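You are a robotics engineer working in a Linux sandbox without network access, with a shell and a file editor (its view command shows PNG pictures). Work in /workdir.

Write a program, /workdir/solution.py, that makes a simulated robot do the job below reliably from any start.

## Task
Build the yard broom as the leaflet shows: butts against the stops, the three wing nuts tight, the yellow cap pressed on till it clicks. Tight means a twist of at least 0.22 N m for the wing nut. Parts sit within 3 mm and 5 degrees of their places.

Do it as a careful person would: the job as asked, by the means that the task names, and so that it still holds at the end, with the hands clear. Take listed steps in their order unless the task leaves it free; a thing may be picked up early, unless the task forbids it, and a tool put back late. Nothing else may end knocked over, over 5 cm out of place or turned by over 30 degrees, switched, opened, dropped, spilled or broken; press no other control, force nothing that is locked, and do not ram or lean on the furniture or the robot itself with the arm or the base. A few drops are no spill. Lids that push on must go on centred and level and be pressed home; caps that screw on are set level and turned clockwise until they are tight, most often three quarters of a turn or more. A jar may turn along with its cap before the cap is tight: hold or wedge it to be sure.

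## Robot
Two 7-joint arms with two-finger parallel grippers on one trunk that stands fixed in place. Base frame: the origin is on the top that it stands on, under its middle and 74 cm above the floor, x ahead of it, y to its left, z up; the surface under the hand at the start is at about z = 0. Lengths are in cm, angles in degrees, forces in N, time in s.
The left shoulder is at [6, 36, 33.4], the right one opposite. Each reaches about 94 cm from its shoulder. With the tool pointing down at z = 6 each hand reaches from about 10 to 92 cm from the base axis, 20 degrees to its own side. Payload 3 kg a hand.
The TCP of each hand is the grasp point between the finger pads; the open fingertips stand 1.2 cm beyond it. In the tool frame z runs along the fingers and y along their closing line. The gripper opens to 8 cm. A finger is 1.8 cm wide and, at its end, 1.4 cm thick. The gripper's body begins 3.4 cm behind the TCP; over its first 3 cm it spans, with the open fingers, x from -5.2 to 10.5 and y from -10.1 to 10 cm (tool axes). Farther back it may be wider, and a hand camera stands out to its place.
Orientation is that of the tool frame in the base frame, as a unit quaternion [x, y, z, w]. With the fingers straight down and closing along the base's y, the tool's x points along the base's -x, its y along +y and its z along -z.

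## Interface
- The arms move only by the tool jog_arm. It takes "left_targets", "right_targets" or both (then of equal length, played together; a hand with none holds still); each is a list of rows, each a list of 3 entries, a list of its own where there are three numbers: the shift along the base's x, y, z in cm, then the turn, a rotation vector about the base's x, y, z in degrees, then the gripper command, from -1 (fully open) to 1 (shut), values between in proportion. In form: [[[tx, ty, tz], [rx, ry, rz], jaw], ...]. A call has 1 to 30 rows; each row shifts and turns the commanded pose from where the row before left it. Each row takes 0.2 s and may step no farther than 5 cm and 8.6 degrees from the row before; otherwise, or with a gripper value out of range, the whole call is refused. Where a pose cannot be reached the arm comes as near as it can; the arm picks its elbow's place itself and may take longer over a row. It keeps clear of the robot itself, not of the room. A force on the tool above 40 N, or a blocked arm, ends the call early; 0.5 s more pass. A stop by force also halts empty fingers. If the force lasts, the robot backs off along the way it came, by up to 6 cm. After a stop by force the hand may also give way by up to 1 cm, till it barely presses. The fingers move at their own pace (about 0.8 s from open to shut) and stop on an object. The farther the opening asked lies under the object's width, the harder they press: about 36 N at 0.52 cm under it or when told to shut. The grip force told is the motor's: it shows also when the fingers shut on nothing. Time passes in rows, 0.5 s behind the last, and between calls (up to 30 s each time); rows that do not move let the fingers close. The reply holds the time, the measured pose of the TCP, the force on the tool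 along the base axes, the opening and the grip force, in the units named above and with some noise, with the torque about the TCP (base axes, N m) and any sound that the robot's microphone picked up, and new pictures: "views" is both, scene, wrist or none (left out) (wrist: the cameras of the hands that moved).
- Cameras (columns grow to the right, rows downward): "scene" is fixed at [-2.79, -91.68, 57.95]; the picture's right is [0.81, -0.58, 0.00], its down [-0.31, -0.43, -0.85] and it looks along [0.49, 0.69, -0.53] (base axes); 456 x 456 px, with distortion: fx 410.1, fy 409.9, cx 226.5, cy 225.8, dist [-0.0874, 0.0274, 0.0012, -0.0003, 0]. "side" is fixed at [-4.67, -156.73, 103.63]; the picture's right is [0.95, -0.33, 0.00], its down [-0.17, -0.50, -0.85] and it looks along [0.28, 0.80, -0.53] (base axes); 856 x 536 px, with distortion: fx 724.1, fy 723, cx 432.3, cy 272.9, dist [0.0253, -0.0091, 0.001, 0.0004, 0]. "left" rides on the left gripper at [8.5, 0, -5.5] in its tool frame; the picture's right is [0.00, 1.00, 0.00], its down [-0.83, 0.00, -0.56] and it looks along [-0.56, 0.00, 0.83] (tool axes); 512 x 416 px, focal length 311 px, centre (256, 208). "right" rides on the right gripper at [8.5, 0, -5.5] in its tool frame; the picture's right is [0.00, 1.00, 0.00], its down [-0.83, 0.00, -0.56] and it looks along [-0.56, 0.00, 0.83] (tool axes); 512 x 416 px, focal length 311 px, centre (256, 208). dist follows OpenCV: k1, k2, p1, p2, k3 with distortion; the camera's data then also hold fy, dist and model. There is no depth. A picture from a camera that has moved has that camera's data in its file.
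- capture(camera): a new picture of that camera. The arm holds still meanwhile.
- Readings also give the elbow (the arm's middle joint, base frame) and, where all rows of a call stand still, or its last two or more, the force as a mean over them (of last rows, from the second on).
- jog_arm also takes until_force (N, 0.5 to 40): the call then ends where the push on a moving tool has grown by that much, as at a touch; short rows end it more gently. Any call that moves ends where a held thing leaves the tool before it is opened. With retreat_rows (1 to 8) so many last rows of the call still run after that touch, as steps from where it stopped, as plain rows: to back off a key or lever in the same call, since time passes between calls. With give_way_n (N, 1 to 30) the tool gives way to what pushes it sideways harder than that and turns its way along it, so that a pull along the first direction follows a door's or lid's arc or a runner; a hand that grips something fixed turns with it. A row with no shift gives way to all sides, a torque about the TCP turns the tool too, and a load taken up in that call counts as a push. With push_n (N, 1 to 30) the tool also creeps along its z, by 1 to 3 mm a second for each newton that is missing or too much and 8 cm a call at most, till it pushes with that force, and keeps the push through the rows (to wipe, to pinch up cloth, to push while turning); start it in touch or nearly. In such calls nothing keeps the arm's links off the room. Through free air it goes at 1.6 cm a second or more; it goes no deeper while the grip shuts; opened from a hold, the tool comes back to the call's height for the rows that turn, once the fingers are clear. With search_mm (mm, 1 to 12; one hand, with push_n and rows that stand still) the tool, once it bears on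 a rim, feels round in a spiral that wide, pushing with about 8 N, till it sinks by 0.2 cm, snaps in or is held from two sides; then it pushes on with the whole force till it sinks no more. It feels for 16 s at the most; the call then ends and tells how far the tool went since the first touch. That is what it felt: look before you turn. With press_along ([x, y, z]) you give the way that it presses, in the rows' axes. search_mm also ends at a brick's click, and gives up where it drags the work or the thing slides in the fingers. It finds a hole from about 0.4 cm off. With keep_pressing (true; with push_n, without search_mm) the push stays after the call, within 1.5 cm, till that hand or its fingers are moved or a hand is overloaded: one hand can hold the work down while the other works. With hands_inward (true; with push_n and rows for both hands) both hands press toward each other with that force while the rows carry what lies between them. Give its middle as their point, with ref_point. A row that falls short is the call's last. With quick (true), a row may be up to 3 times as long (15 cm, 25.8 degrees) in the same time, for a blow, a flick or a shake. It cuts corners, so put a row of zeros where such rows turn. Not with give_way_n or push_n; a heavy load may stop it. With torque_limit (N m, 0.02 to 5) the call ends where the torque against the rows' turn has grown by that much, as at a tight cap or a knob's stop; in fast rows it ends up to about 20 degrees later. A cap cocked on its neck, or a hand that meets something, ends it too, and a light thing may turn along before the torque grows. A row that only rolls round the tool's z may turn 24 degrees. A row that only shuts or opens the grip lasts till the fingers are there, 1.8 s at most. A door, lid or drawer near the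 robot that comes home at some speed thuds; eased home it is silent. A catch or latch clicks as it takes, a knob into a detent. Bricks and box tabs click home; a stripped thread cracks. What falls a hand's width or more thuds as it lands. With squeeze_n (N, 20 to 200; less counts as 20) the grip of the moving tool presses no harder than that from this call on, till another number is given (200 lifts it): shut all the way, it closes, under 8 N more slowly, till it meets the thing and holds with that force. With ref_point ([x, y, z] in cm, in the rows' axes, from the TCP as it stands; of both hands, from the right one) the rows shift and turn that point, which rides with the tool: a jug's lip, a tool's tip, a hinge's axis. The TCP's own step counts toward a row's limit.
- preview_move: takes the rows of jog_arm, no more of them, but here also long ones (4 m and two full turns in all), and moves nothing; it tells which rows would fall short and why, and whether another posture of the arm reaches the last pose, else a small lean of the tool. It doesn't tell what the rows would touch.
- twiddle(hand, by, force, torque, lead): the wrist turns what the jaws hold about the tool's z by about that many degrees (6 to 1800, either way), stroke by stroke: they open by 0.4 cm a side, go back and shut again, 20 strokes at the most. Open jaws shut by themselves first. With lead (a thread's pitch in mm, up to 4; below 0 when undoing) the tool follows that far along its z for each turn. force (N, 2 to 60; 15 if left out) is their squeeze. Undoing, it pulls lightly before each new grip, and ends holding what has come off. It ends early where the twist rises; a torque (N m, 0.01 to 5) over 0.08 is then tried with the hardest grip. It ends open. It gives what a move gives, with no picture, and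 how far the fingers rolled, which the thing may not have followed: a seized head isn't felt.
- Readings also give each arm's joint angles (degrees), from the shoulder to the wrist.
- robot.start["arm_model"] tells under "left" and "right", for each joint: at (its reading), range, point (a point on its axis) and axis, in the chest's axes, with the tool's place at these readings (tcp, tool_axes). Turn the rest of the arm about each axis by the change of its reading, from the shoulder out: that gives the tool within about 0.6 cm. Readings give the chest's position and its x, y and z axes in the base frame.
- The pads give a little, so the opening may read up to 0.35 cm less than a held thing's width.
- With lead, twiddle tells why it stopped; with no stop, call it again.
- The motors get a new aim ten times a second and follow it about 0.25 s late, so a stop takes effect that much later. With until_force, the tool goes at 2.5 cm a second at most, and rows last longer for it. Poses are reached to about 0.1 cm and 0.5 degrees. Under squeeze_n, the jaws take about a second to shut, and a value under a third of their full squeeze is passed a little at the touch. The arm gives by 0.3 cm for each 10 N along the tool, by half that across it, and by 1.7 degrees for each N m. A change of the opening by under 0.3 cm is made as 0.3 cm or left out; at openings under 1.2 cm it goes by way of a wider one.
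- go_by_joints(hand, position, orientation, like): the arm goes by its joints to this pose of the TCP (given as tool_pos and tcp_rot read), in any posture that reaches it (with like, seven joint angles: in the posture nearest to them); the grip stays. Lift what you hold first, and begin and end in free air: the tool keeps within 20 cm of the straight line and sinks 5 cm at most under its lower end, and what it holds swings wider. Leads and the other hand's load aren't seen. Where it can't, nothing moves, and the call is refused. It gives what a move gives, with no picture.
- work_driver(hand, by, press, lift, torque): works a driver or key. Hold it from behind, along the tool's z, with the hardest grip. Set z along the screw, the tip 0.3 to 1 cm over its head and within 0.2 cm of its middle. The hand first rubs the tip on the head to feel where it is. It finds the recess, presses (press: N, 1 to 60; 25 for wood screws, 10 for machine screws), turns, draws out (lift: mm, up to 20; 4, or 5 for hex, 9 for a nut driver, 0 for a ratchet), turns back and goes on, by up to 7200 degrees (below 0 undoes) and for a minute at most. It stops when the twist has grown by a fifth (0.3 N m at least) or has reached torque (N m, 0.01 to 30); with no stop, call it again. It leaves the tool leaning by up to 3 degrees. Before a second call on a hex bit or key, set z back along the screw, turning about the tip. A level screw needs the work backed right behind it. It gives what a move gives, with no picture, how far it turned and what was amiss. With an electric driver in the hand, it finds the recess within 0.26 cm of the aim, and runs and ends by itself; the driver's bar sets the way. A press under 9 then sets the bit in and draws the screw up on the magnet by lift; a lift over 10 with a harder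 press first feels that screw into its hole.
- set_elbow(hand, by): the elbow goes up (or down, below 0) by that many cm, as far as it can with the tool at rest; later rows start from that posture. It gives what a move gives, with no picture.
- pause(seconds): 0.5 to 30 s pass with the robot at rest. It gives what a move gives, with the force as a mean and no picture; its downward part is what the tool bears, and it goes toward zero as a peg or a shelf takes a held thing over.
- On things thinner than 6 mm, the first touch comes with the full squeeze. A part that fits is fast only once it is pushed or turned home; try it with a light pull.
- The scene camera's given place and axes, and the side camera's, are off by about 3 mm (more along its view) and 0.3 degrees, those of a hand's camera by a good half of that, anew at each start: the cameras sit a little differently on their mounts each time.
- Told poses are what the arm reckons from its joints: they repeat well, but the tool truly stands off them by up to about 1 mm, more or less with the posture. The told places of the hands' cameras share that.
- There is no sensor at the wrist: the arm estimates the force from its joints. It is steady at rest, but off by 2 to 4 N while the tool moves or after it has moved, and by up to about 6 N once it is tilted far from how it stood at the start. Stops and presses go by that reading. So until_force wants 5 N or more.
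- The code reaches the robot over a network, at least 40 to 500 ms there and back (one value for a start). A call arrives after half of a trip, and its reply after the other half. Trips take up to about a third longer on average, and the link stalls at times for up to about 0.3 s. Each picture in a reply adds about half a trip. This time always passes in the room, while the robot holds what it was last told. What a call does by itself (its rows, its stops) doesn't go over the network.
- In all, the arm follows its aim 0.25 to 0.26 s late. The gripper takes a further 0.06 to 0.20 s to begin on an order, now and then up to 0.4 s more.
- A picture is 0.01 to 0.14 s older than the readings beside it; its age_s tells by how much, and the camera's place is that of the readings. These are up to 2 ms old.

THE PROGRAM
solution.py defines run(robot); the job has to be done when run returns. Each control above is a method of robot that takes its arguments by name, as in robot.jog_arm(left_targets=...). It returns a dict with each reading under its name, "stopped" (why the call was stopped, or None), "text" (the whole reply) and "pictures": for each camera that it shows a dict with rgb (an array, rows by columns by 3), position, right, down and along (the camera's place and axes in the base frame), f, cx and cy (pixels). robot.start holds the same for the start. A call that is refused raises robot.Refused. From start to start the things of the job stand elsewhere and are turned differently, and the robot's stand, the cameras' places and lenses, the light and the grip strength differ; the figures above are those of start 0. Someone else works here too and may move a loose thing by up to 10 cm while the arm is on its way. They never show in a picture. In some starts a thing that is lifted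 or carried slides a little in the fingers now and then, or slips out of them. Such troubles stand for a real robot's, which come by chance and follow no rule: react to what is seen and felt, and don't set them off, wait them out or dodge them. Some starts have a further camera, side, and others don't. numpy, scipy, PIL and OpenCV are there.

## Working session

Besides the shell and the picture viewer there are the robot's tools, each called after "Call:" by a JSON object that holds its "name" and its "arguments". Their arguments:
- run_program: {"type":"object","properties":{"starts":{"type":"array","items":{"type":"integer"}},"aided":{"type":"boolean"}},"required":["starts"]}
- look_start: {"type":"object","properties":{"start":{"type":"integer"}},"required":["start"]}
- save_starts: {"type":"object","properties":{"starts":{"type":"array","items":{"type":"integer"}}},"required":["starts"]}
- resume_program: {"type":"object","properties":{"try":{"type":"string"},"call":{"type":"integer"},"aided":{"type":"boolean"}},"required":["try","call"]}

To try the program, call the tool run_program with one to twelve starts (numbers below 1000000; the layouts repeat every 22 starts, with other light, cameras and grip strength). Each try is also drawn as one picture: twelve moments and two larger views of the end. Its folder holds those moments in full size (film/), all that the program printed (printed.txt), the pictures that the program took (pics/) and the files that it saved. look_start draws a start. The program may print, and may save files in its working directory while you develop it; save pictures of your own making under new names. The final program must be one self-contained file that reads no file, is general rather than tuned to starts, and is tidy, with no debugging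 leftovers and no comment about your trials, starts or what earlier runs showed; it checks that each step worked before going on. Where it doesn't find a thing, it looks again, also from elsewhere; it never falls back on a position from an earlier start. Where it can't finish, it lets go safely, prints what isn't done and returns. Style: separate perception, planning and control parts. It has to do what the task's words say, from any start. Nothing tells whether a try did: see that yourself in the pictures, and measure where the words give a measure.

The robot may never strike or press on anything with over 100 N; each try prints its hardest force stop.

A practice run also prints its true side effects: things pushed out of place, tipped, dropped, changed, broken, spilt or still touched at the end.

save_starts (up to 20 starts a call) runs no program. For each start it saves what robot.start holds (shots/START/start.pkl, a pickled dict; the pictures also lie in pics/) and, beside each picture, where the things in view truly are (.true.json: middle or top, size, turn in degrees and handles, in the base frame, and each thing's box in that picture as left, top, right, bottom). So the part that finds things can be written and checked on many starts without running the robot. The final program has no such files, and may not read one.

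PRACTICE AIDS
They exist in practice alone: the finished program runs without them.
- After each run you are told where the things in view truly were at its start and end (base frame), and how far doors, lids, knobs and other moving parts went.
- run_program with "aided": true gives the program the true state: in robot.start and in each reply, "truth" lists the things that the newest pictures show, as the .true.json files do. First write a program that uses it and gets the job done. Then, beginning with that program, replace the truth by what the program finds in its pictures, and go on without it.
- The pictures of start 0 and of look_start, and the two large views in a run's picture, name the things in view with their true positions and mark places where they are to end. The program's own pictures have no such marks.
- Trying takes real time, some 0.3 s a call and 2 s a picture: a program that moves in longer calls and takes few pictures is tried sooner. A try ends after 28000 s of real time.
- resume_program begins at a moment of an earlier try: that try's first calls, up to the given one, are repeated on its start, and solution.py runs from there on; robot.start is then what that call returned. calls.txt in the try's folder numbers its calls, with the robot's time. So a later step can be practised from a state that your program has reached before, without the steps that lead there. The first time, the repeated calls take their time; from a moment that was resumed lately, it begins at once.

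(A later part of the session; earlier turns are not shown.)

```bash
cd /workdir; cat src/p20*.py src/p30*.py
```

```text
# ======================================================================================
# Perception
# ======================================================================================

CAMERA_MOUNT = Pose((8.5, 0, -5.5), turn(-34.2 * EY) @ turn(90 * EZ))

Fit = namedtuple("Fit", "pose share seen")


class Camera:
    """What is known of one hand camera: how it sits off its told place, and its colour cast."""

    def __init__(self):
        self.offset = Pose()
        self.gains = np.ones(3, np.float32)


class View:
    """One picture of a hand camera, with the poses of the camera and of its tool."""

    def __init__(self, picture, camera, opening):
        u, _, vt = np.linalg.svd(np.column_stack([picture[k] for k in ("right", "down", "along")]))
        told = Pose(picture["position"], u @ vt)
        self.tool = told @ CAMERA_MOUNT.inv()
        self.eye = told @ camera.offset
        self.rgb = np.asarray(picture["rgb"], np.float32) * camera.gains
        self.focal = picture["f"]
        self.centre = np.array([picture["cx"], picture["cy"]]) - 0.5
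        self.opening = opening
        self.clear = np.ones(self.rgb.shape[:2], np.uint8)
        self._cues = {}
        self._hide_fingers()

    def _hide_fingers(self):
        rings = [(1.0, 0.95, -0.06, 1.5), (-0.65, 1.0, -0.06, 1.6), (-0.65, 1.0, 0.7, 1.6), (-4.0, 1.3, 0.2, 3.0)]
        for side in (1, -1):
            for pair in (rings[:2], rings[2:]):
                self.hide(self.tool([(sx * half, side * (self.opening / 2 + y), z)
                                     for z, half, *ys in pair for y in ys for sx in (1, -1)]))

    def outline(self, corners):
        """The pixels that the convex body with these corners covers."""
        hull = cv2.convexHull(np.clip(self.project(corners) * 8, -30000, 30000).astype(np.int32))
        return cv2.fillConvexPoly(np.zeros_like(self.clear), hull, 1, shift=3)

    def hide(self, corners):
        """Leave out of account whatever lies behind the body with these corners."""
        self.clear &= 1 - cv2.dilate(self.outline(corners), np.ones((5, 5)))

    def project(self, points):
        local = (np.asarray(points, float) - self.eye.p) @ self.eye.R
        return local[..., :2] / np.maximum(local[..., 2:], 0.05) * self.focal + self.centre

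    def on_level(self, pixels, z):
        """Where the rays of these pixels meet the height z."""
        flat = (np.asarray(pixels, float) - self.centre) / self.focal
        rays = np.concatenate([flat, np.ones_like(flat[..., :1])], -1) @ self.eye.R.T
        return self.eye.p + rays * (z - self.eye.p[2]) / np.minimum(rays[..., 2:], -1e-3)

    def sample(self, image, pixels, mode=cv2.INTER_LINEAR):
        shape = pixels.shape[:-1]
        flat = np.clip(pixels, -1e4, 1e4).astype(np.float32).reshape(-1, 2)
        grid = np.concatenate([flat, np.zeros((-len(flat) % 1024, 2), np.float32)]).reshape(-1, 1024, 2)
        values = cv2.remap(image, grid, None, mode, borderMode=cv2.BORDER_REPLICATE)
        return values.reshape(-1, *image.shape[2:])[:len(flat)].reshape(*shape, *image.shape[2:])

    def shows(self, pixels, border=3):
        far = np.array(self.clear.shape[::-1]) - 1 - border
        inside = np.all((pixels >= border) & (pixels <= far), axis=-1)
        return inside & (self.sample(self.clear, pixels, cv2.INTER_NEAREST) > 0)

    def cue(self, name):
        """The picture as one number a pixel (three for "any") that marks a kind of surface."""
        if name not in self._cues:
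            red, green, blue = np.moveaxis(self.rgb, -1, 0)
            self._cues[name] = np.ascontiguousarray({
                "any": lambda: self.rgb * 0.58,
                "light": lambda: self.rgb.mean(-1),
                "dark": lambda: -self.rgb.mean(-1),
                "blue": lambda: blue - red,
                "warm": lambda: 90 * np.log((red + 20) / (blue + 20)),
                "green": lambda: 1.5 * green - red - 0.5 * blue,
                "yellow": lambda: (red + green) / 2 - blue,
            }[name](), np.float32)
        return self._cues[name]

    def mask(self, colour):
        """The pixels that have the colour of a kind of thing."""
        if "mask " + colour not in self._cues:
            red, green, blue = np.moveaxis(np.log(cv2.GaussianBlur(self.rgb, (0, 0), 0.8) + 6), -1, 0)
            self._cues["mask " + colour] = (self.clear & {
                "blue": lambda: blue - red > 0.5,
                "green": lambda: (green - red > 0.15) & (green - blue > 0.3),
                "yellow": lambda: (green - blue > 0.72) & (red - green < 0.33) & (red - green > -0.1),
                "warm": lambda: (red - blue > 0.17) & (red - green > 0.02),
                "brown": lambda: (red - blue > 0.42) & (red - green > 0.23),
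                "plain": lambda: red - blue < 0.17,
                "pale": lambda: (np.abs(red - blue) < 0.17) & (green > np.median(green) + 0.2),
                "black": lambda: (np.abs(red - blue) < 0.5) & (green < np.percentile(green, 70) - 0.75),
            }[colour]()).astype(np.uint8)
        return self._cues["mask " + colour]


def gather(edges):
    """One array each for the points, the tangents and the cues of a list of edges."""
    return (np.vstack([e.points for e in edges]), np.vstack([e.tangents for e in edges]),
            np.concatenate([[e.cue] * len(e.points) for e in edges]))


def image_normals(view, points, tangents):
    """The pixels of edge points, and the unit normals there that point to the cue's side."""
    pixels = view.project(points)
    along = unit(view.project(points + 0.01 * tangents) - pixels)
    return pixels, along[..., ::-1] * (1, -1)


def edge_offsets(view, pixels, normals, cue, reach):
    """How far along its normal each point's edge lies in the picture, and how strong it is."""
    steps = np.arange(-reach - 2.0, reach + 2.01, 0.5)
    spots = (pixels[:, None, None] + steps[:, None, None] * normals[:, None, None]
             + np.array([-1.0, 0, 1])[:, None] * (normals[:, ::-1] * (1, -1))[:, None, None])
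    profile = view.sample(view.cue(cue), spots, cv2.INTER_CUBIC).mean(2)
    slope = 2 * ndimage.gaussian_filter1d(profile, 1.5, axis=1, order=1)
    if slope.ndim == 3:
        slope = np.linalg.norm(slope, axis=-1)
    before, here, after = slope[:, :-2], slope[:, 1:-1], slope[:, 2:]
    peaks = np.where((here >= before) & (here > after), here, 0) * np.exp(-0.7 * (steps[1:-1] / reach) ** 2)
    row, best = np.arange(len(pixels)), np.argmax(peaks, 1)
    before, here, after = before[row, best], here[row, best], after[row, best]
    fine = 0.25 * (before - after) / np.minimum(before - 2 * here + after, -1e-6)
    return steps[best + 1] + np.clip(fine, -0.5, 0.5), np.where(peaks[row, best] > 0, here, 0)


def match_edges(shape, pose, view, reach):
    """Per edge point that shows: its offset, its strength, and the offset's gain per change of pose."""
    points, tangents, cues = gather(shape(pose.inv()(view.eye.p)))
    pixels, normals = image_normals(view, pose(points), tangents @ pose.R.T)
    keep = view.shows(pixels)
    points, cues, pixels, normals = points[keep], cues[keep], pixels[keep], normals[keep]
    offsets, strengths = np.zeros((2, len(points)))
    for cue in set(cues):
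        mine = cues == cue
        offsets[mine], strengths[mine] = edge_offsets(view, pixels[mine], normals[mine], cue, reach)
    local = (pose(points) - view.eye.p) @ view.eye.R
    slant = -np.sum(normals * local[:, :2], 1) / local[:, 2]
    per_shift = (np.column_stack([normals, slant]) * view.focal / local[:, 2:]) @ view.eye.R.T @ pose.R
    return offsets, strengths, np.hstack([per_shift, np.radians(np.cross(points, per_shift))])


def fit_pose(shape, guess, views, slack, reaches=(8, 5, 3, 2, 1.5), axes=None):
    """Move a shape from a guessed pose till its edges lie on those of the pictures.

    slack tells how far it may stray along and about the x, y and z of axes (its own, if
    none are given). The fit also tells how many edge points show and what share was met.
    """
    axes = guess if axes is None else axes
    held = axes.inv() @ guess
    lever = np.cross(np.eye(3), held.p).T * np.pi / 180
    basis = np.block([[held.R.T, held.R.T @ lever], [np.zeros((3, 3)), held.R.T]]) * np.asarray(slack, float)
    state, pose = np.zeros(6), guess
    for reach in reaches:
        offsets, strengths, gains = map(np.concatenate, zip(*(match_edges(shape, pose, v, reach) for v in views)))
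        if len(offsets) < 8:
            return Fit(pose, 0.0, len(offsets))
        trust, gains, step = np.clip((strengths - 1.5) / 4, 0, 1), gains @ basis, np.zeros(6)
        for scale in reach * np.array([1.0, 0.6, 0.4, 0.3, 0.25, 0.25]):
            weights = trust / (1 + ((offsets - gains @ step) / scale) ** 2) ** 2
            step = np.linalg.solve(gains.T * weights @ gains + np.eye(6), gains.T @ (weights * offsets) - state)
        state += step
        pose = axes.varied(state * slack) @ held
    met = (np.abs(offsets - gains @ step) < 1.0) & (strengths > 2.5)
    return Fit(pose, float(met.mean()), len(offsets))


def edge_scores(shape, pose, view, shifts, blur):
    """How well a shape's edges are met (0 to 1) for each of many small shifts of one pose."""
    points, tangents, cues = gather(shape(pose.inv()(view.eye.p)))
    pixels, normals = image_normals(view, pose(points), tangents @ pose.R.T)
    pixels = view.project(pose(points) + np.asarray(shifts)[:, None])
    votes = np.zeros(pixels.shape[:2])
    for cue in set(cues):
        mine = cues == cue
        slopes = view.sample(gradient(view, "light" if cue == "any" else cue, blur), pixels[:, mine])
        across = np.sum(slopes * normals[mine], -1) / np.sqrt(np.sum(slopes ** 2, -1) + (5.0 / blur) ** 2)
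        votes[:, mine] = 1.5 * across ** 2 - 0.5 if cue == "any" else across * np.abs(across)
    shown = view.shows(pixels)
    return (votes * shown).sum(1) / np.maximum(shown.sum(1), 0.6 * len(points))


def gradient(view, cue, blur):
    key = f"slope {cue} {blur}"
    if key not in view._cues:
        smooth = cv2.GaussianBlur(view.cue(cue), (0, 0), blur)
        view._cues[key] = np.dstack([cv2.Scharr(smooth, -1, 1, 0), cv2.Scharr(smooth, -1, 0, 1)]) / 32
    return view._cues[key]


def level_shifts(span, step):
    ticks = np.arange(-int(span / step), int(span / step) + 1) * step
    return np.array([(x, y, 0) for x in ticks for y in ticks])


def search_pose(shape, poses, views, shifts, blur=1.5, keep=1):
    """The best few of all these poses under all these shifts."""
    found = []
    for pose in poses:
        scores = sum(edge_scores(shape, pose, view, shifts, blur) for view in views)
        found.append((scores.max(), pose.shifted(shifts[np.argmax(scores)])))
    return [pose for _, pose in sorted(found, key=lambda item: -item[0])[:keep]]


def best_fit(shape, guesses, views, slack, **options):
    return max((fit_pose(shape, guess, views, slack, **options) for guess in guesses), key=lambda fit: fit.share)


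def calibrate(camera, pictures, opening):
    """Take a camera's colour cast from the grey table, and its place from the finger pads."""
    camera.offset, camera.gains = Pose(), np.ones(3, np.float32)
    views = [View(picture, camera, opening) for picture in pictures]
    pixels = np.vstack([view.rgb[view.clear > 0][::7] for view in views]) + 1
    tint = np.median(pixels / pixels.mean(1, keepdims=True), axis=0)
    camera.gains = (1 / tint).astype(np.float32)
    for view in views:
        view.eye = Pose()
        view.clear[:] = 1
    pads = lambda eye: pads_shape(opening)
    shifts, fits = level_shifts(0.64, 0.04), []
    for depth in (-0.5, -0.25, 0.0, 0.25, 0.5):
        tool, = search_pose(pads, [CAMERA_MOUNT.inv().shifted(depth * EZ)], views, shifts, 2.5)
        fits.append(fit_pose(pads, tool, views, (0.3, 0.3, 0.3, 0, 0, 0.2), (6, 4, 3, 2, 1.5, 1.5), Pose(tool.p)))
    best = max(fits, key=lambda fit: fit.share)
    if best.share > 0.5:
        camera.offset = CAMERA_MOUNT.inv() @ best.pose.inv()
    return best.share


TABLE = np.array([(-6.0, -85.0), (84.0, 100.0)])
ON_TABLE, IN_BROOM = (1.0, 1.0, 0.02, 0.0, 0.0, 4.0), (1.0, 1.0, 0.2, 0.7, 0.7, 4.0)
FINE = (4, 3, 2, 1.5)
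BUNDLE_REST = Pose(BUTT_RADIUS * EZ, turn(-1.0 * EY))


class TopView:
    """Pictures laid together as if seen from straight above, true at the height z."""

    def __init__(self, views, z, step=0.4):
        corners = np.vstack([view.on_level([(0, 0), (511, 0), (0, 415), (511, 415)], 0.0) for view in views])
        low, high = np.clip([corners[:, :2].min(0), corners[:, :2].max(0)], *TABLE)
        xs, ys = (np.arange(a, b + 2 * step, step) for a, b in zip(low, high))
        self.views, self.step = views, step
        self.points = np.stack(np.meshgrid(xs, ys, [z]), -1)[:, :, 0]
        self.pixels = [view.project(self.points) for view in views]
        self.shown = np.array([view.shows(pixels) for view, pixels in zip(views, self.pixels)])

    def mean(self, image_of):
        """Per cell, the mean over the views that show it; zero where none does."""
        values = [view.sample(np.float32(image_of(view)), pixels) for view, pixels in zip(self.views, self.pixels)]
        return np.float32((values * self.shown).sum(0) / np.maximum(self.shown.sum(0), 1))

    def evidence(self, colour):
        return self.mean(lambda view: 2.0 * view.mask(colour) - 1)

    def peaks(self, scores, least, apart, most=16):
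        """The cells with the highest scores, best first, none closer to another than apart."""
        scores, found = scores.copy(), []
        while scores.max() > least and len(found) < most:
            cell = np.unravel_index(np.argmax(scores), scores.shape)
            found.append(cell)
            scores[np.linalg.norm(self.points - self.points[cell], axis=-1) < apart] = -1
        return found

    def matches(self, stencil, yaws, least, apart):
        """Poses where a stencil fits. It lists (colour, polygon of that colour, polygon of its surround)."""
        size = int(max(np.linalg.norm(outer, axis=1).max() for _, _, outer in stencil) / self.step) + 1
        maps = [self.evidence(colour) for colour, _, _ in stencil]
        best, best_yaw = np.full((2, *maps[0].shape), -1.0)
        for yaw in yaws:
            scores, to_cells = 0, turn(yaw * EZ)[:2, :2].T / self.step
            for evidence, (_, *polygons) in zip(maps, stencil):
                inner, outer = (cv2.fillPoly(np.zeros((2 * size + 1, 2 * size + 1), np.float32),
                                             [np.int32(16 * (corners @ to_cells + size))], 1.0, shift=4)
                                for corners in polygons)
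                ring = outer * (1 - inner)
                kernel = (inner / inner.sum() - ring / ring.sum()) / (2 * len(stencil))
                scores = scores + cv2.filter2D(evidence, -1, kernel, borderType=cv2.BORDER_CONSTANT)
            best_yaw[scores > best] = yaw
            best = np.maximum(best, scores)
        return [Pose(self.points[cell], turn(best_yaw[cell] * EZ)) for cell in self.peaks(best, least, apart)]


def good(fits, share):
    """The poses of the fits that meet this share of their edges, best first."""
    return [fit.pose for fit in sorted(fits, key=lambda fit: -fit.share) if fit.share > share]


def half_turned(pose, length=0.0):
    """The pose end for end, of a thing that reaches this far along its x."""
    return pose @ Pose.flat(length, 0, 0, 180)


def standing(point, yaw=0.0):
    """The pose of a grip or cap that stands on its mouth."""
    return Pose(point, turn(yaw * EZ) @ turn(-90 * EY))


def lying_nut(middle, yaw, roll=0.0):
    """The pose of a nut on its side, with its thread along yaw."""
    return Pose(middle, turn(yaw * EZ) @ turn(90 * EY) @ turn((90 + roll) * EZ)) @ Pose(-0.95 * EZ)


def share_of(colour, points, views):
    """The share of these points that the views show in this colour."""
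    votes = np.concatenate([view.sample(view.mask(colour), view.project(points))[view.shows(view.project(points))]
                            for view in views])
    return float(votes.mean()) if len(votes) else 0.0


def has_ribs(pose, views):
    """Tell a shell from a cover by how much the picture varies where the ribs are."""
    spots = pose([(x, side * y, 1.2) for x in np.arange(-6.6, -1, 0.4) for y in np.arange(6.6, 9, 0.1)
                  for side in (1, -1)])
    slopes = [0.0]
    for view in views:
        pixels = view.project(spots)
        slope = np.linalg.norm(view.sample(gradient(view, "light", 1.0), pixels), axis=-1)
        slopes.extend((slope / (view.sample(view.cue("light"), pixels) + 1))[view.shows(pixels)])
    return np.median(slopes) > 0.021


def find_plates(views, ribbed):
    stencil = [("blue", OUTLINE * 0.97, OUTLINE * (1.3, 1.2))]
    fits = [fit_pose(shell_shape if ribbed else cover_shape, guess.shifted(-SHELL_FLOOR * EZ), views, ON_TABLE)
            for guess in TopView(views, SHELL_FLOOR).matches(stencil, range(0, 360, 6), 0.5, 14)]
    return [pose for pose in good(fits, 0.3) if has_ribs(pose, views) == ribbed]


def find_shells(views):
    return find_plates(views, True)


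def find_covers(views):
    return find_plates(views, False)


def find_trays(views):
    """The tray shows as the strip of light wood beside the bar."""
    stencil = [("warm", rectangle(3.0, 13.3), rectangle(4.8, 15.0))]
    fits = [best_fit(tray_shape, [pose @ Pose((1.6, 0, -TRAY_TOP)) for pose in (strip, half_turned(strip))],
                     views, ON_TABLE)
            for strip in TopView(views, TRAY_TOP).matches(stencil, range(0, 180, 4), 0.45, 10)[:5]]
    wood = np.array([(x, y, TRAY_TOP) for x in (-4.3, -0.5, 0.5) for y in range(-12, 13)])
    return [pose for pose in good(fits, 0.4)
            if share_of("warm", pose(wood), views) - share_of("brown", pose(wood), views) > 0.45][:1]


def find_bars(views):
    """The bar shows as a strip that lacks the colour of the tray, or is lighter than the table."""
    fits = []
    for colour, z in (("plain", BAR_ON_TRAY[2]), ("pale", BAR_THICK)):
        stencil = [(colour, rectangle(1.1, 11.6), rectangle(2.6, 13.0))]
        fits += [fit_pose(bar_shape, guess, views, (1, 1, 0.3, 0, 0, 4))
                 for guess in TopView(views, z).matches(stencil, range(0, 180, 3), 0.35, 8)[:4]]
    return good(fits, 0.65)[:1]


def find_bundles(views):
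    tie = np.mean(TIE)
    body = np.array([(0, -0.8), (11, -0.8), (35, -1.3), (35, 1.3), (11, 0.8), (0, 0.8)]) - (tie, 0)
    stencil = [("green", rectangle(0.7, 0.8), rectangle(2.0, 1.0)),
               ("warm", body, rectangle(19.0, 2.0, (BUNDLE_LENGTH / 2 - tie, 0)))]
    rest = Pose((-tie, 0, -1.4)) @ BUNDLE_REST
    return good([fit_pose(bundle_shape, guess @ rest, views, (1.0, 0.5, 0.02, 0, 0, 2.0))
                 for guess in TopView(views, 1.4).matches(stencil, range(0, 360, 3), 0.5, 2.0)], 0.35)


def find_handles(views):
    stencil = [("brown", rectangle(16.3, 0.9), rectangle(18.0, 2.6))]
    guesses = [guess @ Pose(-HANDLE_LENGTH / 2 * EX)
               for guess in TopView(views, HANDLE_RADIUS).matches(stencil, range(0, 180, 3), 0.4, 6)[:4]]
    return good([best_fit(handle_shape, (guess, half_turned(guess, HANDLE_LENGTH)), views, ON_TABLE)
                 for guess in guesses], 0.52)[:1]


def find_grips(views):
    """A standing grip is dark at every height over one spot; a lying one is a dark strip."""
    layers = [TopView(views, z) for z in (GRIP_RADIUS, 4.0, 6.5, 9.5)]
    top, dark = layers[0], sum(layer.evidence("black") for layer in layers) / len(layers)
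    fits = [fit_pose(grip_shape, standing(top.points[cell] * (1, 1, 0)), views, (0.02, 1, 1, 0, 0, 0))
            for cell in top.peaks(cv2.blur(dark, (5, 5)) - cv2.blur(dark, (17, 17)), 0.4, 3.0, 10)]
    stencil = [("black", rectangle(5.3, 1.2), rectangle(7.0, 3.0))]
    fits += [fit_pose(grip_shape, guess @ Pose(-GRIP_LENGTH / 2 * EX), views, ON_TABLE)
             for guess in top.matches(stencil, range(0, 180, 6), 0.5, 6)[:6]]
    core = [(x, y, z) for x in range(1, 11) for y, z in ((0, 0), (0.8, 0), (-0.8, 0), (0, 0.8), (0, -0.8))]
    return [pose for pose in good(fits, 0.55) if share_of("black", pose(core), views) > 0.8][:1]


def cap_overlap(pose, views):
    """How well a cap's body is filled with yellow, less the yellow that even its loop leaves out."""
    body = np.vstack([arc(x * EX, CAP_RADIUS, 16, "", e1=EY, e2=EZ).points for x in (0, CAP_BODY)])
    loop = np.vstack([arc(3.3 * EX, 1.0, 12, "", e2=across).points for across in (EY, EZ)])
    scores = []
    for view in views:
        if view.shows(view.project(pose(body))).all():
            inside, allowed, near = (view.outline(pose(points)) for points in (body, loop, body * 3 - (2.3, 0, 0)))
            yellow = view.mask("yellow")
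            scores.append(((yellow & inside).sum() - (yellow & near & ~(inside | allowed)).sum()) / inside.sum())
    return np.mean(scores) if scores else 0.0


def find_caps(views):
    top, fits = TopView(views, CAP_RADIUS, 0.25), []
    for cell in top.peaks(cv2.blur(top.evidence("yellow"), (9, 9)), 0.3, 5.0, 4):
        middle = top.points[cell]
        tries = [fit_pose(cap_shape, standing(middle * (1, 1, 0)), views, (0.02, 0.5, 0.5, 0, 0, 0))]
        tries += [fit_pose(cap_shape, Pose(middle, turn(yaw * EZ)) @ Pose(-1.4 * EX), views, (0.5, 0.5, 0.02, 0, 0, 15))
                  for yaw in range(0, 360, 30)]
        fits.append(max(tries, key=lambda fit: fit.share + 3 * cap_overlap(fit.pose, views)))
    return good(fits, 0.5)[:1]


def specks(view):
    """How much a picture varies both ways, round each pixel that has no colour."""
    shade = cv2.GaussianBlur(np.log(view.cue("light") + 15), (0, 0), 1.0)
    across, down = cv2.Scharr(shade, -1, 1, 0) / 32, cv2.Scharr(shade, -1, 0, 1) / 32
    coloured = view.mask("blue") | view.mask("green") | view.mask("yellow")
    grey = cv2.erode(view.clear & ~coloured, np.ones((5, 5))) * cv2.dilate(view.mask("plain"), np.ones((3, 3)))
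    spread = 0.8 * view.focal / view.eye.p[2]
    a, b, c = (cv2.GaussianBlur(product * grey, (0, 0), spread) for product in (across ** 2, across * down, down ** 2))
    return np.sqrt(np.maximum((a + c) / 2 - np.hypot((a - c) / 2, b), 0) * spread / 6)


def find_specks(views, vacant):
    """Spots where small metal parts may lie, the likeliest first; vacant tells which points count."""
    top = TopView(views, 1.0, 0.3)
    scores = top.mean(specks)
    likely = scores > 0.012
    scores[likely] *= vacant(top.points[likely])
    scores *= scores >= cv2.dilate(scores, np.ones((7, 7)))
    return [top.points[cell] for cell in top.peaks(scores, 0.012, 2.5, 8)]


def likeness(shape, fit, core, views):
    """A fit of a metal part, its share weighed by how well the edges' directions agree and its core is grey."""
    agreement = np.mean([edge_scores(shape, fit.pose, view, [(0, 0, 0)], 1.5)[0] for view in views])
    return fit._replace(share=(fit.share + agreement) / 2 * share_of("plain", fit.pose(core), views))


def fit_nut(spot, floor, views):
    """The best fit of a nut that stands or lies near this spot, on a floor of this height."""
    upright = [Pose.flat(*spot[:2], floor, yaw) for yaw in range(0, 180, 6)]
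    lying = [lying_nut((*spot[:2], floor + BOSS_RADIUS), yaw, roll) for yaw in range(0, 360, 15) for roll in (-16, 0, 16)]
    core = [(side * x, y, z) for side in (1, -1) for x, y, z in
            ((0.35, 0.35, 0.85), (0.35, -0.35, 0.85), (0.9, 0, 0.8), (1.1, 0, 1.1), (1.3, 0, 1.4), (1.3, 0, 1.7))]
    return max((likeness(nut_shape, fit_pose(nut_shape, guess, views, slack, FINE), core, views)
                for poses, slack in ((upright, (0.2, 0.2, 0.02, 0, 0, 6)), (lying, (0.2, 0.05, 0.2, 2, 6, 8)))
                for guess in search_pose(nut_shape, poses, views, level_shifts(1.4, 0.1), keep=4)),
               key=lambda fit: fit.share)


def fit_washer(spot, floor, views):
    """The best fit of a washer near this spot, on a floor of this height or on a rest of the tray."""
    poses = [Pose((*spot[:2], z)) for z in (floor + WASHER_THICK, WASHERS_ON_TRAY[0][2])]
    fit = best_fit(washer_shape, search_pose(washer_shape, poses, views, level_shifts(1.4, 0.1)), views,
                   (0.3, 0.3, 0.02, 0, 0, 0), reaches=FINE)
    return likeness(washer_shape, fit, arc((0, 0, 0), 0.75, 12, "").points, views)


def fit_from_above(shape, point, view):
    """The best fit of a small round shape near this point."""
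    guesses = search_pose(shape, [Pose(point)], [view], level_shifts(0.8, 0.05), 2.0)
    return best_fit(shape, guesses, [view], (0.2, 0.2, 0.3, 0, 0, 0), reaches=FINE)


def wing_yaw(point, view):
    """The heading of the wings of a nut that stands at this point."""
    guesses = search_pose(nut_shape, [Pose(point, turn(yaw * EZ)) for yaw in range(0, 180, 4)], [view],
                          level_shifts(0.1, 0.1), keep=3)
    return best_fit(nut_shape, guesses, [view], (0.1, 0.1, 0.1, 0, 0, 4), reaches=FINE).pose.yaw


def find_leaflets(views):
    """The leaflet stands beyond the parts: first the line of its foot, then its place along that."""
    top = TopView(views, 0.0)
    feet = top.matches([("pale", rectangle(1.0, 15.0, (1.0, 0)), rectangle(2.0, 15.0))], range(-20, 21, 2), 0.25, 12)
    fits = []
    for foot in [foot for foot in feet if foot.p[0] > 45][:3]:
        foot = fit_pose(leaflet_shape, foot, views, (1, 0, 0, 0, 0, 3)).pose
        foot, = search_pose(leaflet_shape, [foot], views, np.outer(np.arange(-25, 25, 0.2), foot.R[:, 1]), 2.0)
        fits.append(fit_pose(leaflet_shape, foot, views, ON_TABLE))
    return good(fits, 0.35)[:1]


def find_wall(views, beyond):
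    """The y at which the table ends on the left: where the pictures grow lighter all along x."""
    top = TopView(views, 0.0)
    rise = top.mean(lambda view: np.roll(view.cue("light"), -4, 1) / (np.roll(view.cue("light"), 4, 1) + 1) - 1)
    xs, ys = top.points[0, :, 0], top.points[:, 0, 1]
    rise = np.abs(np.median(rise[:, (xs > 25) & (xs < 75)], axis=1)) * (ys > beyond)
    return ys[np.argmax(rise)] - 1.5 if rise.max() > 0.08 else beyond + 6.0
```

```bash
cd /workdir; sed -n 1,420p src/p40*.py
```

```text
# ======================================================================================
# Planning. A stance is a tool pose as six numbers: x, y, z, yaw, pitch and roll.
# ======================================================================================

Solid = namedtuple("Solid", "low high pad", defaults=[0.0])
Kind = namedtuple("Kind", "name solids shape find grasps rest seats", defaults=[None] * 5)
# A grasp: the tool's pose in the thing's axes, the width between the fingers and their opening
# before. An exact one is fit for assembly. The hand first looks from peek farther on the camera's
# side, and it sets the thing down with the pitch put, which may tip the thing over.
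Grasp = namedtuple("Grasp", "tool width opening cost exact peek put", defaults=[0.0, False, 0.0, 0.0])
# A transfer takes a thing to a target on the table or, with a seat, into the broom.
Transfer = namedtuple("Transfer", "thing arm grasp target seat", defaults=[None])

GRID = np.array(list(itertools.product(*map(np.arange, *TABLE))))
FINGERTIP = 1.2
LIFT, HOVER = 3.0, 7.0
NUT_GRIP, WING_CLEARANCE = FINGERTIP + 0.35, 4.6
LAST_RESORT = 30
MOST_MOVES, MOST_TROUBLES = 60, 6


class Thing:
    """Something on the table. Once it is in the broom it has a seat: its pose in the shell's axes."""

    def __init__(self, kind, pose):
        self.kind, self.pose, self.seat, self.lost = kind, pose, None, False

    @property
    def middle(self):
        return self.pose(middle_of(self.kind))

    @property
    def body(self):
        return moved(self.pose, balls(self.kind.solids))


def grid_cells(spots):
    """The numbers of the points of GRID that lie nearest to these spots."""
    size = np.int32(TABLE[1] - TABLE[0])
    return np.clip(np.int32(np.round(spots - TABLE[0])), 0, size - 1) @ (size[1], 1)


def corners(solid):
    return np.array(list(itertools.product(*zip(np.subtract(solid.low, solid.pad), np.add(solid.high, solid.pad)))))


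def balls(solids, spacing=1.5):
    """Rows of x, y, z and radius that fill these solids."""
    return np.array([(*point, solid.pad) for solid in solids for point in itertools.product(
        *(np.linspace(a, b, int(np.ceil((b - a) / spacing)) + 1) for a, b in zip(solid.low, solid.high)))])


def middle_of(kind):
    return np.mean([np.add(solid.low, solid.high) / 2 for solid in kind.solids], axis=0)


def lowest(body):
    return np.min(body[:, 2] - body[:, 3])


def moved(pose, body):
    return np.column_stack([pose(body[:, :3]), body[:, 3]])


@functools.lru_cache(maxsize=None)
def gripper_balls(opening):
    inner = opening / 2
    fingers = [Solid((-0.9, min(side * a, side * b), z0), (0.9, max(side * a, side * b), z1)) for side in (1, -1)
               for a, b, z0, z1 in ((inner, inner + 1.4, -0.6, FINGERTIP), (inner + 0.3, inner + 2.3, -3.4, -1.8))]
    housing = [Solid((-1.6, -8.6, -8.9), (1.6, 8.6, -4.9), 1.5), Solid((-5.2, -1.8, -8.5), (-5.2, 1.8, -4.5)),
               Solid((9.23, 0, -6.58), (9.23, 0, -6.58), 1.85), Solid((4, 0, -9), (8, 0, -9), 1.2),
               Solid((0, 0, -22), (0, 0, -14), 6.0)]
    return np.vstack([balls(fingers, 1.0), balls(housing, 2.0)])


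class Obstacles:
    """The solids of some things. The arms shun the robot's own parts by a little more."""

    def __init__(self, things):
        pairs = [(thing, solid) for thing in things for solid in thing.kind.solids]
        self.things = [thing for thing, _ in pairs]
        self.axes = np.array([thing.pose.R for thing in self.things]).reshape(-1, 3, 3)
        self.centres = np.array([t.pose(np.add(s.low, s.high) / 2) for t, s in pairs]).reshape(-1, 3)
        self.halves = np.array([np.subtract(s.high, s.low) / 2 for _, s in pairs]).reshape(-1, 3)
        self.pads = np.array([solid.pad for _, solid in pairs])
        self.shunned = np.array([2.0 * (thing.kind is ARM_BASE) for thing in self.things])
        self.spans = np.einsum("nij,nj->ni", np.abs(self.axes), self.halves) + (self.pads + self.shunned)[:, None]

    def clearances(self, spots, z=1.5):
        """How far each of these spots, at this height over the table, is from the nearest solid."""
        points = np.column_stack([spots[:, :2], np.full(len(spots), z)])
        local = np.einsum("pnj,njk->pnk", points[:, None] - self.centres, self.axes)
        return np.min(np.linalg.norm(np.maximum(np.abs(local) - self.halves, 0), axis=-1) - self.pads, axis=1)

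    def near(self, body, margin, shy=False):
        """The things that come nearer to these balls than the margin."""
        reach = body[:, 3].max() + margin
        low, high = body[:, :3].min(0) - reach, body[:, :3].max(0) + reach
        found = []
        for n in np.flatnonzero(np.all((self.centres + self.spans > low) & (self.centres - self.spans < high), 1)):
            outside = np.maximum(np.abs((body[:, :3] - self.centres[n]) @ self.axes[n]) - self.halves[n], 0)
            gap = np.min(np.sqrt(np.einsum("ij,ij->i", outside, outside)) - body[:, 3])
            if gap - self.pads[n] < max(margin, shy * self.shunned[n]) and self.things[n] not in found:
                found.append(self.things[n])
        return found

    def meet_arm(self, arm, stances):
        """Whether an arm's links touch anything but the robot, which keeps clear of itself."""
        return any(thing.kind not in (ARM_BASE, POLE, IDLE_HAND) for thing in self.near(arm.links(stances), 0.0))


def stance_axes(stances):
    return Rotation.from_euler("ZYX", stances[..., 3:] * (1, -1, 1), degrees=True).as_matrix() * (-1, 1, -1)


def stance_pose(stance):
    return Pose(stance[:3], stance_axes(stance))


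def raised(stance, by):
    return stance + (0, 0, by, 0, 0, 0)


def backed(stance, by, aside=0.0):
    """The stance drawn back along the tool, and shifted toward the camera's side."""
    return stance + np.r_[stance_axes(stance) @ (aside, 0, -by), 0, 0, 0]


def between(a, b, step, angle):
    """The stances that lead evenly from a to b in steps no longer than these, b among them."""
    change = b - a
    count = max(np.linalg.norm(change[:3]) / step, (np.hypot(*change[3:5]) + abs(change[5])) / angle, 1)
    return np.linspace(a, b, int(np.ceil(count - 1e-9)) + 1)[1:]


class Arm:
    """What one arm can reach with its elbow up."""
    UPPER, FORE, WRIST, HAND, LEAST_STRETCH = 32.66, 39.28, 8.8, 20.7, 20.8

    def __init__(self, side, model, chest):
        self.side = side
        self.shoulder = np.add(chest, model["point"][0])
        self.sense = -np.sign(model["axis"][0][2])
        self.mid_roll = np.mean(model["range"][6]) * self.sense
        self.half_roll = np.ptp(model["range"][6]) / 2
        self.cramped = False

    def stance(self, pose):
        """The stance of a tool pose, with the yaw that lies in the range of the last joint."""
        yaw, pitch, roll = Rotation.from_matrix(pose.R * (-1, 1, -1)).as_euler("ZYX", degrees=True)
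        middle = self.mid_yaw(pose.p)
        return np.array([*pose.p, middle + wrap(yaw - middle), -pitch, roll])

    def posture(self, stances):
        """Per stance: the tool's axes, the level way outward, the way from wrist to hand, the wrist, the forearm's slope."""
        stances = np.atleast_2d(stances)
        axes = stance_axes(stances)
        along = axes[:, :, 2]
        hub = stances[:, :3] - self.HAND * along - self.shoulder
        outward = unit(hub * (1, 1, 0))
        offset = unit(outward - np.sum(outward * along, 1, keepdims=True) * along)
        wrist = hub - self.WRIST * offset
        stretch = np.linalg.norm(wrist, axis=1)
        bend = np.arccos(np.clip((self.FORE ** 2 + stretch ** 2 - self.UPPER ** 2) / (2 * self.FORE * stretch), -1, 1))
        return axes, outward, offset, wrist, np.arcsin(wrist[:, 2] / stretch) - bend

    def mid_yaw(self, point):
        """The tool's yaw at this point with the last joint in the middle of its range."""
        return heading(point - self.shoulder) + self.mid_roll

    def ease(self, stances):
        return self.eases(stances).min()

    def eases(self, stances):
        """How far each of these stances is from the arm's limits; below zero it is out of reach.

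        A tool that leans sideways counts as a limit, for it makes the elbow swing out.
        """
        axes, outward, offset, wrist, slope = self.posture(stances)
        along, stretch = axes[:, :, 2], np.linalg.norm(wrist, axis=1)
        flex = np.degrees(slope - np.arctan2(np.sum(outward * along, 1), -along[:, 2])) + 77.9
        aside = np.degrees(np.arcsin(np.abs(np.sum(np.cross(outward, EZ) * along, 1))))
        roll = np.degrees(np.arctan2(np.sum(offset * axes[:, :, 1], 1), -np.sum(offset * axes[:, :, 0], 1)))
        return np.min([stretch - self.LEAST_STRETCH, 69.5 - stretch, np.sum(wrist * outward, 1) - 11.0,
                       (flex + 22.0 - 1.5 * aside) / 2, (21.5 - aside) / 3,
                       (self.half_roll - 6.0 - 0.6 * aside - np.abs(wrap(-roll - self.mid_roll))) / 4], axis=0)

    def comfort(self, points):
        """How far within its reach each of these points on the table lies, for a tool that points down."""
        own, other = (np.linalg.norm((points - self.shoulder * (1, side, 1))[..., :2], axis=-1) for side in (1, -1))
        return np.min([own - self.LEAST_STRETCH - 9.5, 75.0 - own, other - 24.0], axis=0)

    def links(self, stances):
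        """Balls that fill the wrist and the forearm at these stances."""
        _, outward, _, wrist, slope = self.posture(stances)
        forearm = np.cos(slope)[:, None] * outward + np.sin(slope)[:, None] * EZ
        centres = np.vstack([self.shoulder + wrist - back * forearm + aside * np.cross(outward, EZ)
                             for back in (0, 10, 20, 30, self.FORE) for aside in (-5.5, 5.5)])
        return np.column_stack([centres, np.full(len(centres), 7.0)])

    def squared(self, stance, joints):
        """Joint angles near these that put the elbow in the upright plane through shoulder and hand."""
        outward = heading(self.posture(stance)[1][0])
        return [-self.sense * outward, joints[1], 0.0, joints[3], 0.0, joints[5], self.sense * (stance[3] - outward)]


def lowest_corner(pitch):
    """How far the lower corner of a fingertip lies under the TCP."""
    return FINGERTIP * np.cos(np.radians(pitch)) + 0.9 * abs(np.sin(np.radians(pitch)))


def leaning(x, tips, pitches, width, opening, cost, exact=False, peek=0.0):
    """Grasps across a thing's x axis, the fingertips at the height tips; they lean where an upright hand has no room."""
    return [Grasp(tool_pose((x, 0, tips + lowest_corner(pitch)), yaw, pitch), width, opening, cost + abs(pitch) / 10,
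                  exact, peek, pitch) for pitch in pitches for yaw in (0, 180)]


def shell_grasps(pose):
    """By the walls of the handle's channel or, where those are out of reach, by a stud."""
    return (leaning(2.3, SHELL_FLOOR + 0.12, [0], 3.34, 5.0, 0, True)
            + [grasp for x in (2.5, 5.9) for grasp in leaning(x, SHELL_FLOOR + 0.08, (-18, -10, 10, 18), 3.34, 5.0, 2 * x, True)]
            + [Grasp(tool_pose(stud + (STOP_TOP + 0.2 + FINGERTIP) * EZ, yaw), 2 * STUD_RADIUS, 2.4, LAST_RESORT)
               for stud in STUDS[:2] for yaw in (0, 180)])


def cover_grasps(pose):
    """By the knob; the exact ones bring a hole into the camera's view."""
    return [Grasp(tool_pose((KNOB_X, y, COVER_THICK + 0.15 + FINGERTIP), yaw), KNOB_WIDTH, 3.8, 0, y * yaw < 0, 2.0)
            for y in (0, 2.9, -2.9) for yaw in (90, -90)]


def bar_grasps(pose):
    depth = min(BAR_THICK + 0.4, pose.p[2] - 0.03)
    return [Grasp(tool_pose((0, y, FINGERTIP - depth), yaw), 2 * BAR_HALF[0], 4.2, 0, y * yaw < 0, 2.0)
            for y in (0, 2.9, -2.9) for yaw in (90, -90)]


def bundle_grasps(pose):
    """The exact ones have the tie in the camera's view."""
    upright = [Grasp(tool_pose((x, 0, FINGERTIP - 0.6), yaw), width, width + 1.3, abs(x - 17) / 2,
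                     yaw == 0 and 12 < x < 17, max(x - 5, 0) * (yaw == 0 and x < 17))
               for x, width in ((16, 2.1), (13.5, 2.0), (22, 2.3), (28, 2.6), (7.5, 1.8), (3, 1.8)) for yaw in (0, 180)]
    return upright + [grasp for x, radius in ((1.2, 0.9), (4, 0.9), (25, 1.23), (29, 1.33))
                      for grasp in leaning(x, 0.1 - radius, (-32, -18, 18, 32), 2 * radius, 2 * radius + 1.3, abs(x - 17) / 2)]


def handle_grasps(pose):
    return [Grasp(tool_pose((x, 0, FINGERTIP - 0.9), yaw), 2 * radius, 4.0, abs(x - 15) / 4, yaw == 0 and x < 12, 3.0)
            for x, radius in ((10.8, HANDLE_RADIUS), (16, HANDLE_RADIUS), (23, SPIGOT_RADIUS)) for yaw in (0, 180)]


def washer_grasps(pose):
    tips = -min(WASHER_THICK + 0.1, pose.p[2] - 0.03)
    return [Grasp(tool_pose((0, 0, tips + FINGERTIP), yaw, pitch),
                  2 * WASHER_RADIUS, 3.4, abs(pitch) / 2, True, -6.0, pitch) for yaw in (0, 180) for pitch in (0, -14)]


def is_upright(pose, axis):
    return pose.R[2, axis] > 0.7


def grip_grasps(pose):
    """A standing grip is laid on its side where that can be done."""
    width = 2 * GRIP_RADIUS
    if not is_upright(pose, 0):
        return [Grasp(tool_pose((x, 0, FINGERTIP - 1.1), yaw), width, 4.6, abs(x - 6) / 2, yaw == 0 and x == 6)
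                for x in (6.0, 2.5, 9.5) for yaw in (0, 180)]
    return [Grasp(pose.inv() @ tool_pose(pose(x * EX), yaw, pitch), width, 5.0, cost, put=put)
            for x, pitch, put, cost in ((9.0, 40, -48, 0), (9.0, -55, 28, 1), (9.0, 26, -48, 2), (9.6, 0, 0, LAST_RESORT))
            for yaw in range(0, 360, 15)]


def cap_grasps(pose):
    width = 2 * CAP_RADIUS
    if not is_upright(pose, 0):
        return [Grasp(tool_pose((1.3, 0, FINGERTIP - 1.05), yaw), width, 4.2, 0, yaw == 0) for yaw in (0, 180)]
    return [Grasp(pose.inv() @ tool_pose(pose.p + (lowest_corner(pitch) + 0.2) * EZ, yaw, pitch), width, 4.2, cost, put=put)
            for pitch, put, cost in ((-45, 28, 0), (28, -45, 0), (0, 0, LAST_RESORT)) for yaw in range(0, 360, 15)]


def nut_grasps(pose):
    """An upright nut is taken by its boss, a lying one by its wing tips, so as to be stood up.

    One that is hemmed in is taken higher up: by its wings, or by the ends of its boss.
    """
    if is_upright(pose, 2):
        return (leaning(0, 0.15, [0], 2 * BOSS_RADIUS, 2.8, 0, True, -6.0)
                + leaning(0, BOSS_HEIGHT + 0.1, (0, -15, 15), 2 * WING_HALF, 1.6, LAST_RESORT))
    thread, floor = heading(pose.R[:, 2]), pose.p[2] - BOSS_RADIUS

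    def grasp(along, tips, yaw, pitch, *more, put):
        spot = pose(along * EZ) * (1, 1, 0) + (floor + tips + lowest_corner(pitch)) * EZ
        return Grasp(pose.inv() @ tool_pose(spot, thread + yaw, pitch), *more, put=put)

    span = 3.4 * np.hypot(*pose.R[:2, 0])
    return ([grasp(1.45 + 0.012 * abs(pitch), 0.08, yaw, pitch, span, 4.6, cost, put=put) for yaw, pitch, put, cost in
             ((180, 20, -48, 0), (0, -40, 28, 0), (180, 0, 0, LAST_RESORT), (0, 0, 0, LAST_RESORT))]
            + [grasp(0.8, 0.1, yaw, pitch, 1.6, 3.0, LAST_RESORT + 4 + abs(pitch) / 6, put=pitch)
               for yaw in (90, -90) for pitch in (0, -18, 18)]
            + [grasp(BOSS_HEIGHT / 2, 0.92, yaw, pitch, BOSS_HEIGHT, 2.2, LAST_RESORT + 14 + abs(pitch) / 6, put=pitch)
               for yaw in (90, -90) for pitch in (0, -12, 12)])


def rests_level(height):
    """A function that tells how a thing comes to rest on the table when let go at a pose."""
    return lambda pose: Pose.flat(*pose.p[:2], height, pose.yaw)


def bundle_rest(pose):
    return rests_level(0.0)(pose) @ BUNDLE_REST


def tube_rest(radius):
    return lambda pose: standing(pose.p * (1, 1, 0)) if is_upright(pose, 0) else rests_level(radius)(pose)


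def nut_rest(pose):
    if is_upright(pose, 2):
        return rests_level(0.0)(pose)
    return lying_nut(pose(0.95 * EZ) * (1, 1, 0) + BOSS_RADIUS * EZ, heading(pose.R[:, 2]))


def rod(start, end, radius):
    return Solid((start + 0.6 * radius, 0, 0), (end - 0.6 * radius, 0, 0), radius)


def plate(top):
    return [Solid((-7.4, -12, 0), (1.5, 12, top)), Solid((1.5, -8.5, 0), (4.5, 8.5, top)),
            Solid((4.5, -4.5, 0), (7.4, 4.5, top))]


def slot(number):
    """Where a bundle lies in the shell: the grooves fan out from a point on the handle's side."""
    return (Pose.flat(FAN_CENTRE, 0, SHELL_FLOOR + BUTT_RADIUS, 180 + (number - 3.5) * FAN_STEP)
            @ Pose(STOP_RADIUS * EX))


def on_studs():
    """Where washer and nut meet on each stud."""
    return [Pose.flat(*stud[:2], 3.5, yaw) for stud in STUDS for yaw in range(0, 180, 30)]


def on_handle(x):
    return [Pose((STUDS[2][0] - HANDLE_HOLE + x, 0, 1.65))]


SHELL = Kind("shell", plate(SHELL_FLOOR)
             + [Solid((-7.4, -10, 0), (0.8, 10, STOP_TOP)), Solid((1.2, -1.7, 0), (7.2, 1.7, 1.9))]
             + [Solid(stud + STUD_RADIUS * EZ, stud + (STUD_TOP - STUD_RADIUS) * EZ, STUD_RADIUS) for stud in STUDS],
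             shell_shape, find_shells, shell_grasps, rests_level(0), [Pose()])
BUNDLE = Kind("bundle", [rod(0, 9.5, BUTT_RADIUS), rod(9, 21, 1.12), rod(20, BUNDLE_LENGTH, 1.4)],
              bundle_shape, find_bundles, bundle_grasps, bundle_rest, [slot(number) for number in range(8)])
BAR = Kind("clamp bar", [Solid((-1.3, -11.8, -BAR_THICK), (1.3, 11.8, 0))], bar_shape, find_bars, bar_grasps,
           rests_level(BAR_THICK), [Pose.flat(KNOB_X, 0, 2.7, yaw) for yaw in (0, 180)])
HANDLE = Kind("handle", [rod(0, HANDLE_STEP, HANDLE_RADIUS), rod(HANDLE_STEP - 1, HANDLE_LENGTH, SPIGOT_RADIUS)],
              handle_shape, find_handles, handle_grasps, rests_level(HANDLE_RADIUS), on_handle(0))
COVER = Kind("cover", plate(COVER_THICK) + [Solid((KNOB_X - 1, -5.9, 0), (KNOB_X + 1, 5.9, KNOB_TOP))],
             cover_shape, find_covers, cover_grasps, rests_level(0), [Pose(2.8 * EZ)])
WASHER = Kind("washer", [Solid((-0.9, -0.9, -WASHER_THICK), (0.9, 0.9, 0))],
              washer_shape, fit_washer, washer_grasps, rests_level(WASHER_THICK), on_studs())
NUT = Kind("wing nut", [Solid((-0.6, -0.6, 0), (0.6, 0.6, BOSS_HEIGHT)), Solid((-1.5, 0, 1.0), (1.5, 0, 1.7), 0.2)],
           nut_shape, fit_nut, nut_grasps, nut_rest, on_studs())
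GRIP = Kind("grip", [rod(0, GRIP_LENGTH, GRIP_RADIUS)], grip_shape, find_grips, grip_grasps,
            tube_rest(GRIP_RADIUS), on_handle(HANDLE_STEP))
CAP = Kind("cap", [Solid((0.7, -0.7, -0.7), (1.6, 0.7, 0.7), 0.7), rod(2.3, CAP_LENGTH, 0.9)],
           cap_shape, find_caps, cap_grasps, tube_rest(CAP_RADIUS), on_handle(HANDLE_LENGTH - CAP_DEPTH))
TRAY = Kind("tray", [Solid((-4.8, -13.5, 0), (4.8, 13.5, TRAY_TOP))]
            + [Solid((0.9, y - 0.5, 0), (5.0, y + 0.5, 2.0)) for y in (-7, 7)]
            + [Solid((x - 1.5, y - 0.35, 0), (x + 1.5, y + 0.35, 1.7)) for x, y, _ in WASHERS_ON_TRAY],
            tray_shape, find_trays)
LEAFLET = Kind("leaflet", [Solid((0, -LEAFLET_HALF, -16), (32, LEAFLET_HALF, 0), 0.3)])
OTHER_WORK = Kind("other work", [Solid((12, -100, 0), (100, -2, 5)), Solid((31, -100, 0), (100, 0, 30))])
WALL = Kind("wall", [Solid((0, -200, 0), (20, 200, 150))])
ARM_BASE = Kind("robot", [Solid((0, 0, 0), (0, 0, 45), 7.5), Solid((-16, -6.5, 0), (-3, 6.5, 1), 3.0)])
POLE = Kind("pole", [Solid((-4, 0, 0), (0, 0, 60), 5.5)])
IDLE_HAND = Kind("idle hand", [Solid((-4, -9, -25), (9, 9, 0), 2.0)])
# The room that the broom takes, and that which the hands need round and over it.
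HEAD_ROOM = Kind("head", plate(3.5) + [Solid(stud + (-1.4, -1.4, 0), stud + (1.4, 1.4, 5.6)) for stud in STUDS])
FAN_ROOM = Kind("fan", [Solid((x - 7, -half, 0), (x, half, 3)) for x, half in zip(range(-7, -35, -7), (11, 12, 13, 14.3))])
LANE_ROOM = Kind("lane", [Solid((7, -2.7, 0), (15, 2.7, 3)), Solid((15, -1.3, 0), (35, 1.3, 3))])
TAIL_ROOM = Kind("tail", [Solid((21, -2.8, 0), (47, 2.8, 3))])
HAND_ROOM = Kind("hands", [Solid((-19, -20, 6), (6, 20, 25)), Solid((6, -10, 6), (48, 10, 25))])
# The leaflet's steps: what is fitted, how many of it, and the room that must be free for it.
STEPS = [(SHELL, 1, HEAD_ROOM), (BUNDLE, 8, FAN_ROOM), (BAR, 1, HEAD_ROOM), (HANDLE, 1, LANE_ROOM), (COVER, 1, HEAD_ROOM),
         (WASHER, 3, HEAD_ROOM), (NUT, 3, TAIL_ROOM), (GRIP, 1, TAIL_ROOM), (CAP, 1, TAIL_ROOM)]


def survey_tour(left, right, shift):
    """Rows of hand, x, y, pitch and roll that lead from the hands' first y over the whole table."""
    return [(0, 50, max(left, 25), 0, 0),
            (1, 58 + shift, right - 6, -25, 0), (1, 30 + abs(shift), right - 6, -30, 0),
            (0, 40, max(left + 5, 36), -10, 0),
            (1, 30 + abs(shift), right + 16, -30, 0), (1, 58 + shift, right + 16, -25, 0),
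            (1, 45, min(right, -25), -10, 0),
            (0, 60 + shift, left - 6, -25, 0), (0, 32 + abs(shift), left - 6, -30, 0),
            (0, 36 + abs(shift), left + 10, -30, 12), (0, 62 + shift, left + 10, -25, 12)]


class Workshop:
    """What is known of the table, and the plans that follow from it."""

    def __init__(self, arms):
        self.arms = arms
        self.parts = []
        self.fixtures = [Thing(ARM_BASE, Pose(arm.shoulder * (1, 1, 0))) for arm in arms]
        self.fixtures += [Thing(POLE, Pose()), Thing(WALL, Pose((87.5, 0, 0)))]
        self.site = None
        self.refused = []

    def furnish(self, tray, leaflet, wall, tips):
        """Note the fixtures. The table beyond the bundles' tips is left to the other work."""
        self.parts = []
        for arm in self.arms:
            arm.cramped = wall - arm.shoulder[1] < 42
        self.fixtures[4:] = [Thing(TRAY, tray), Thing(LEAFLET, leaflet @ Pose(R=turn(-LEAFLET_LEAN * EY))),
                             Thing(WALL, Pose.flat(0, wall, 0, 90)), Thing(OTHER_WORK, Pose((tips - 3.5) * EY))]

    def all(self, kind):
```

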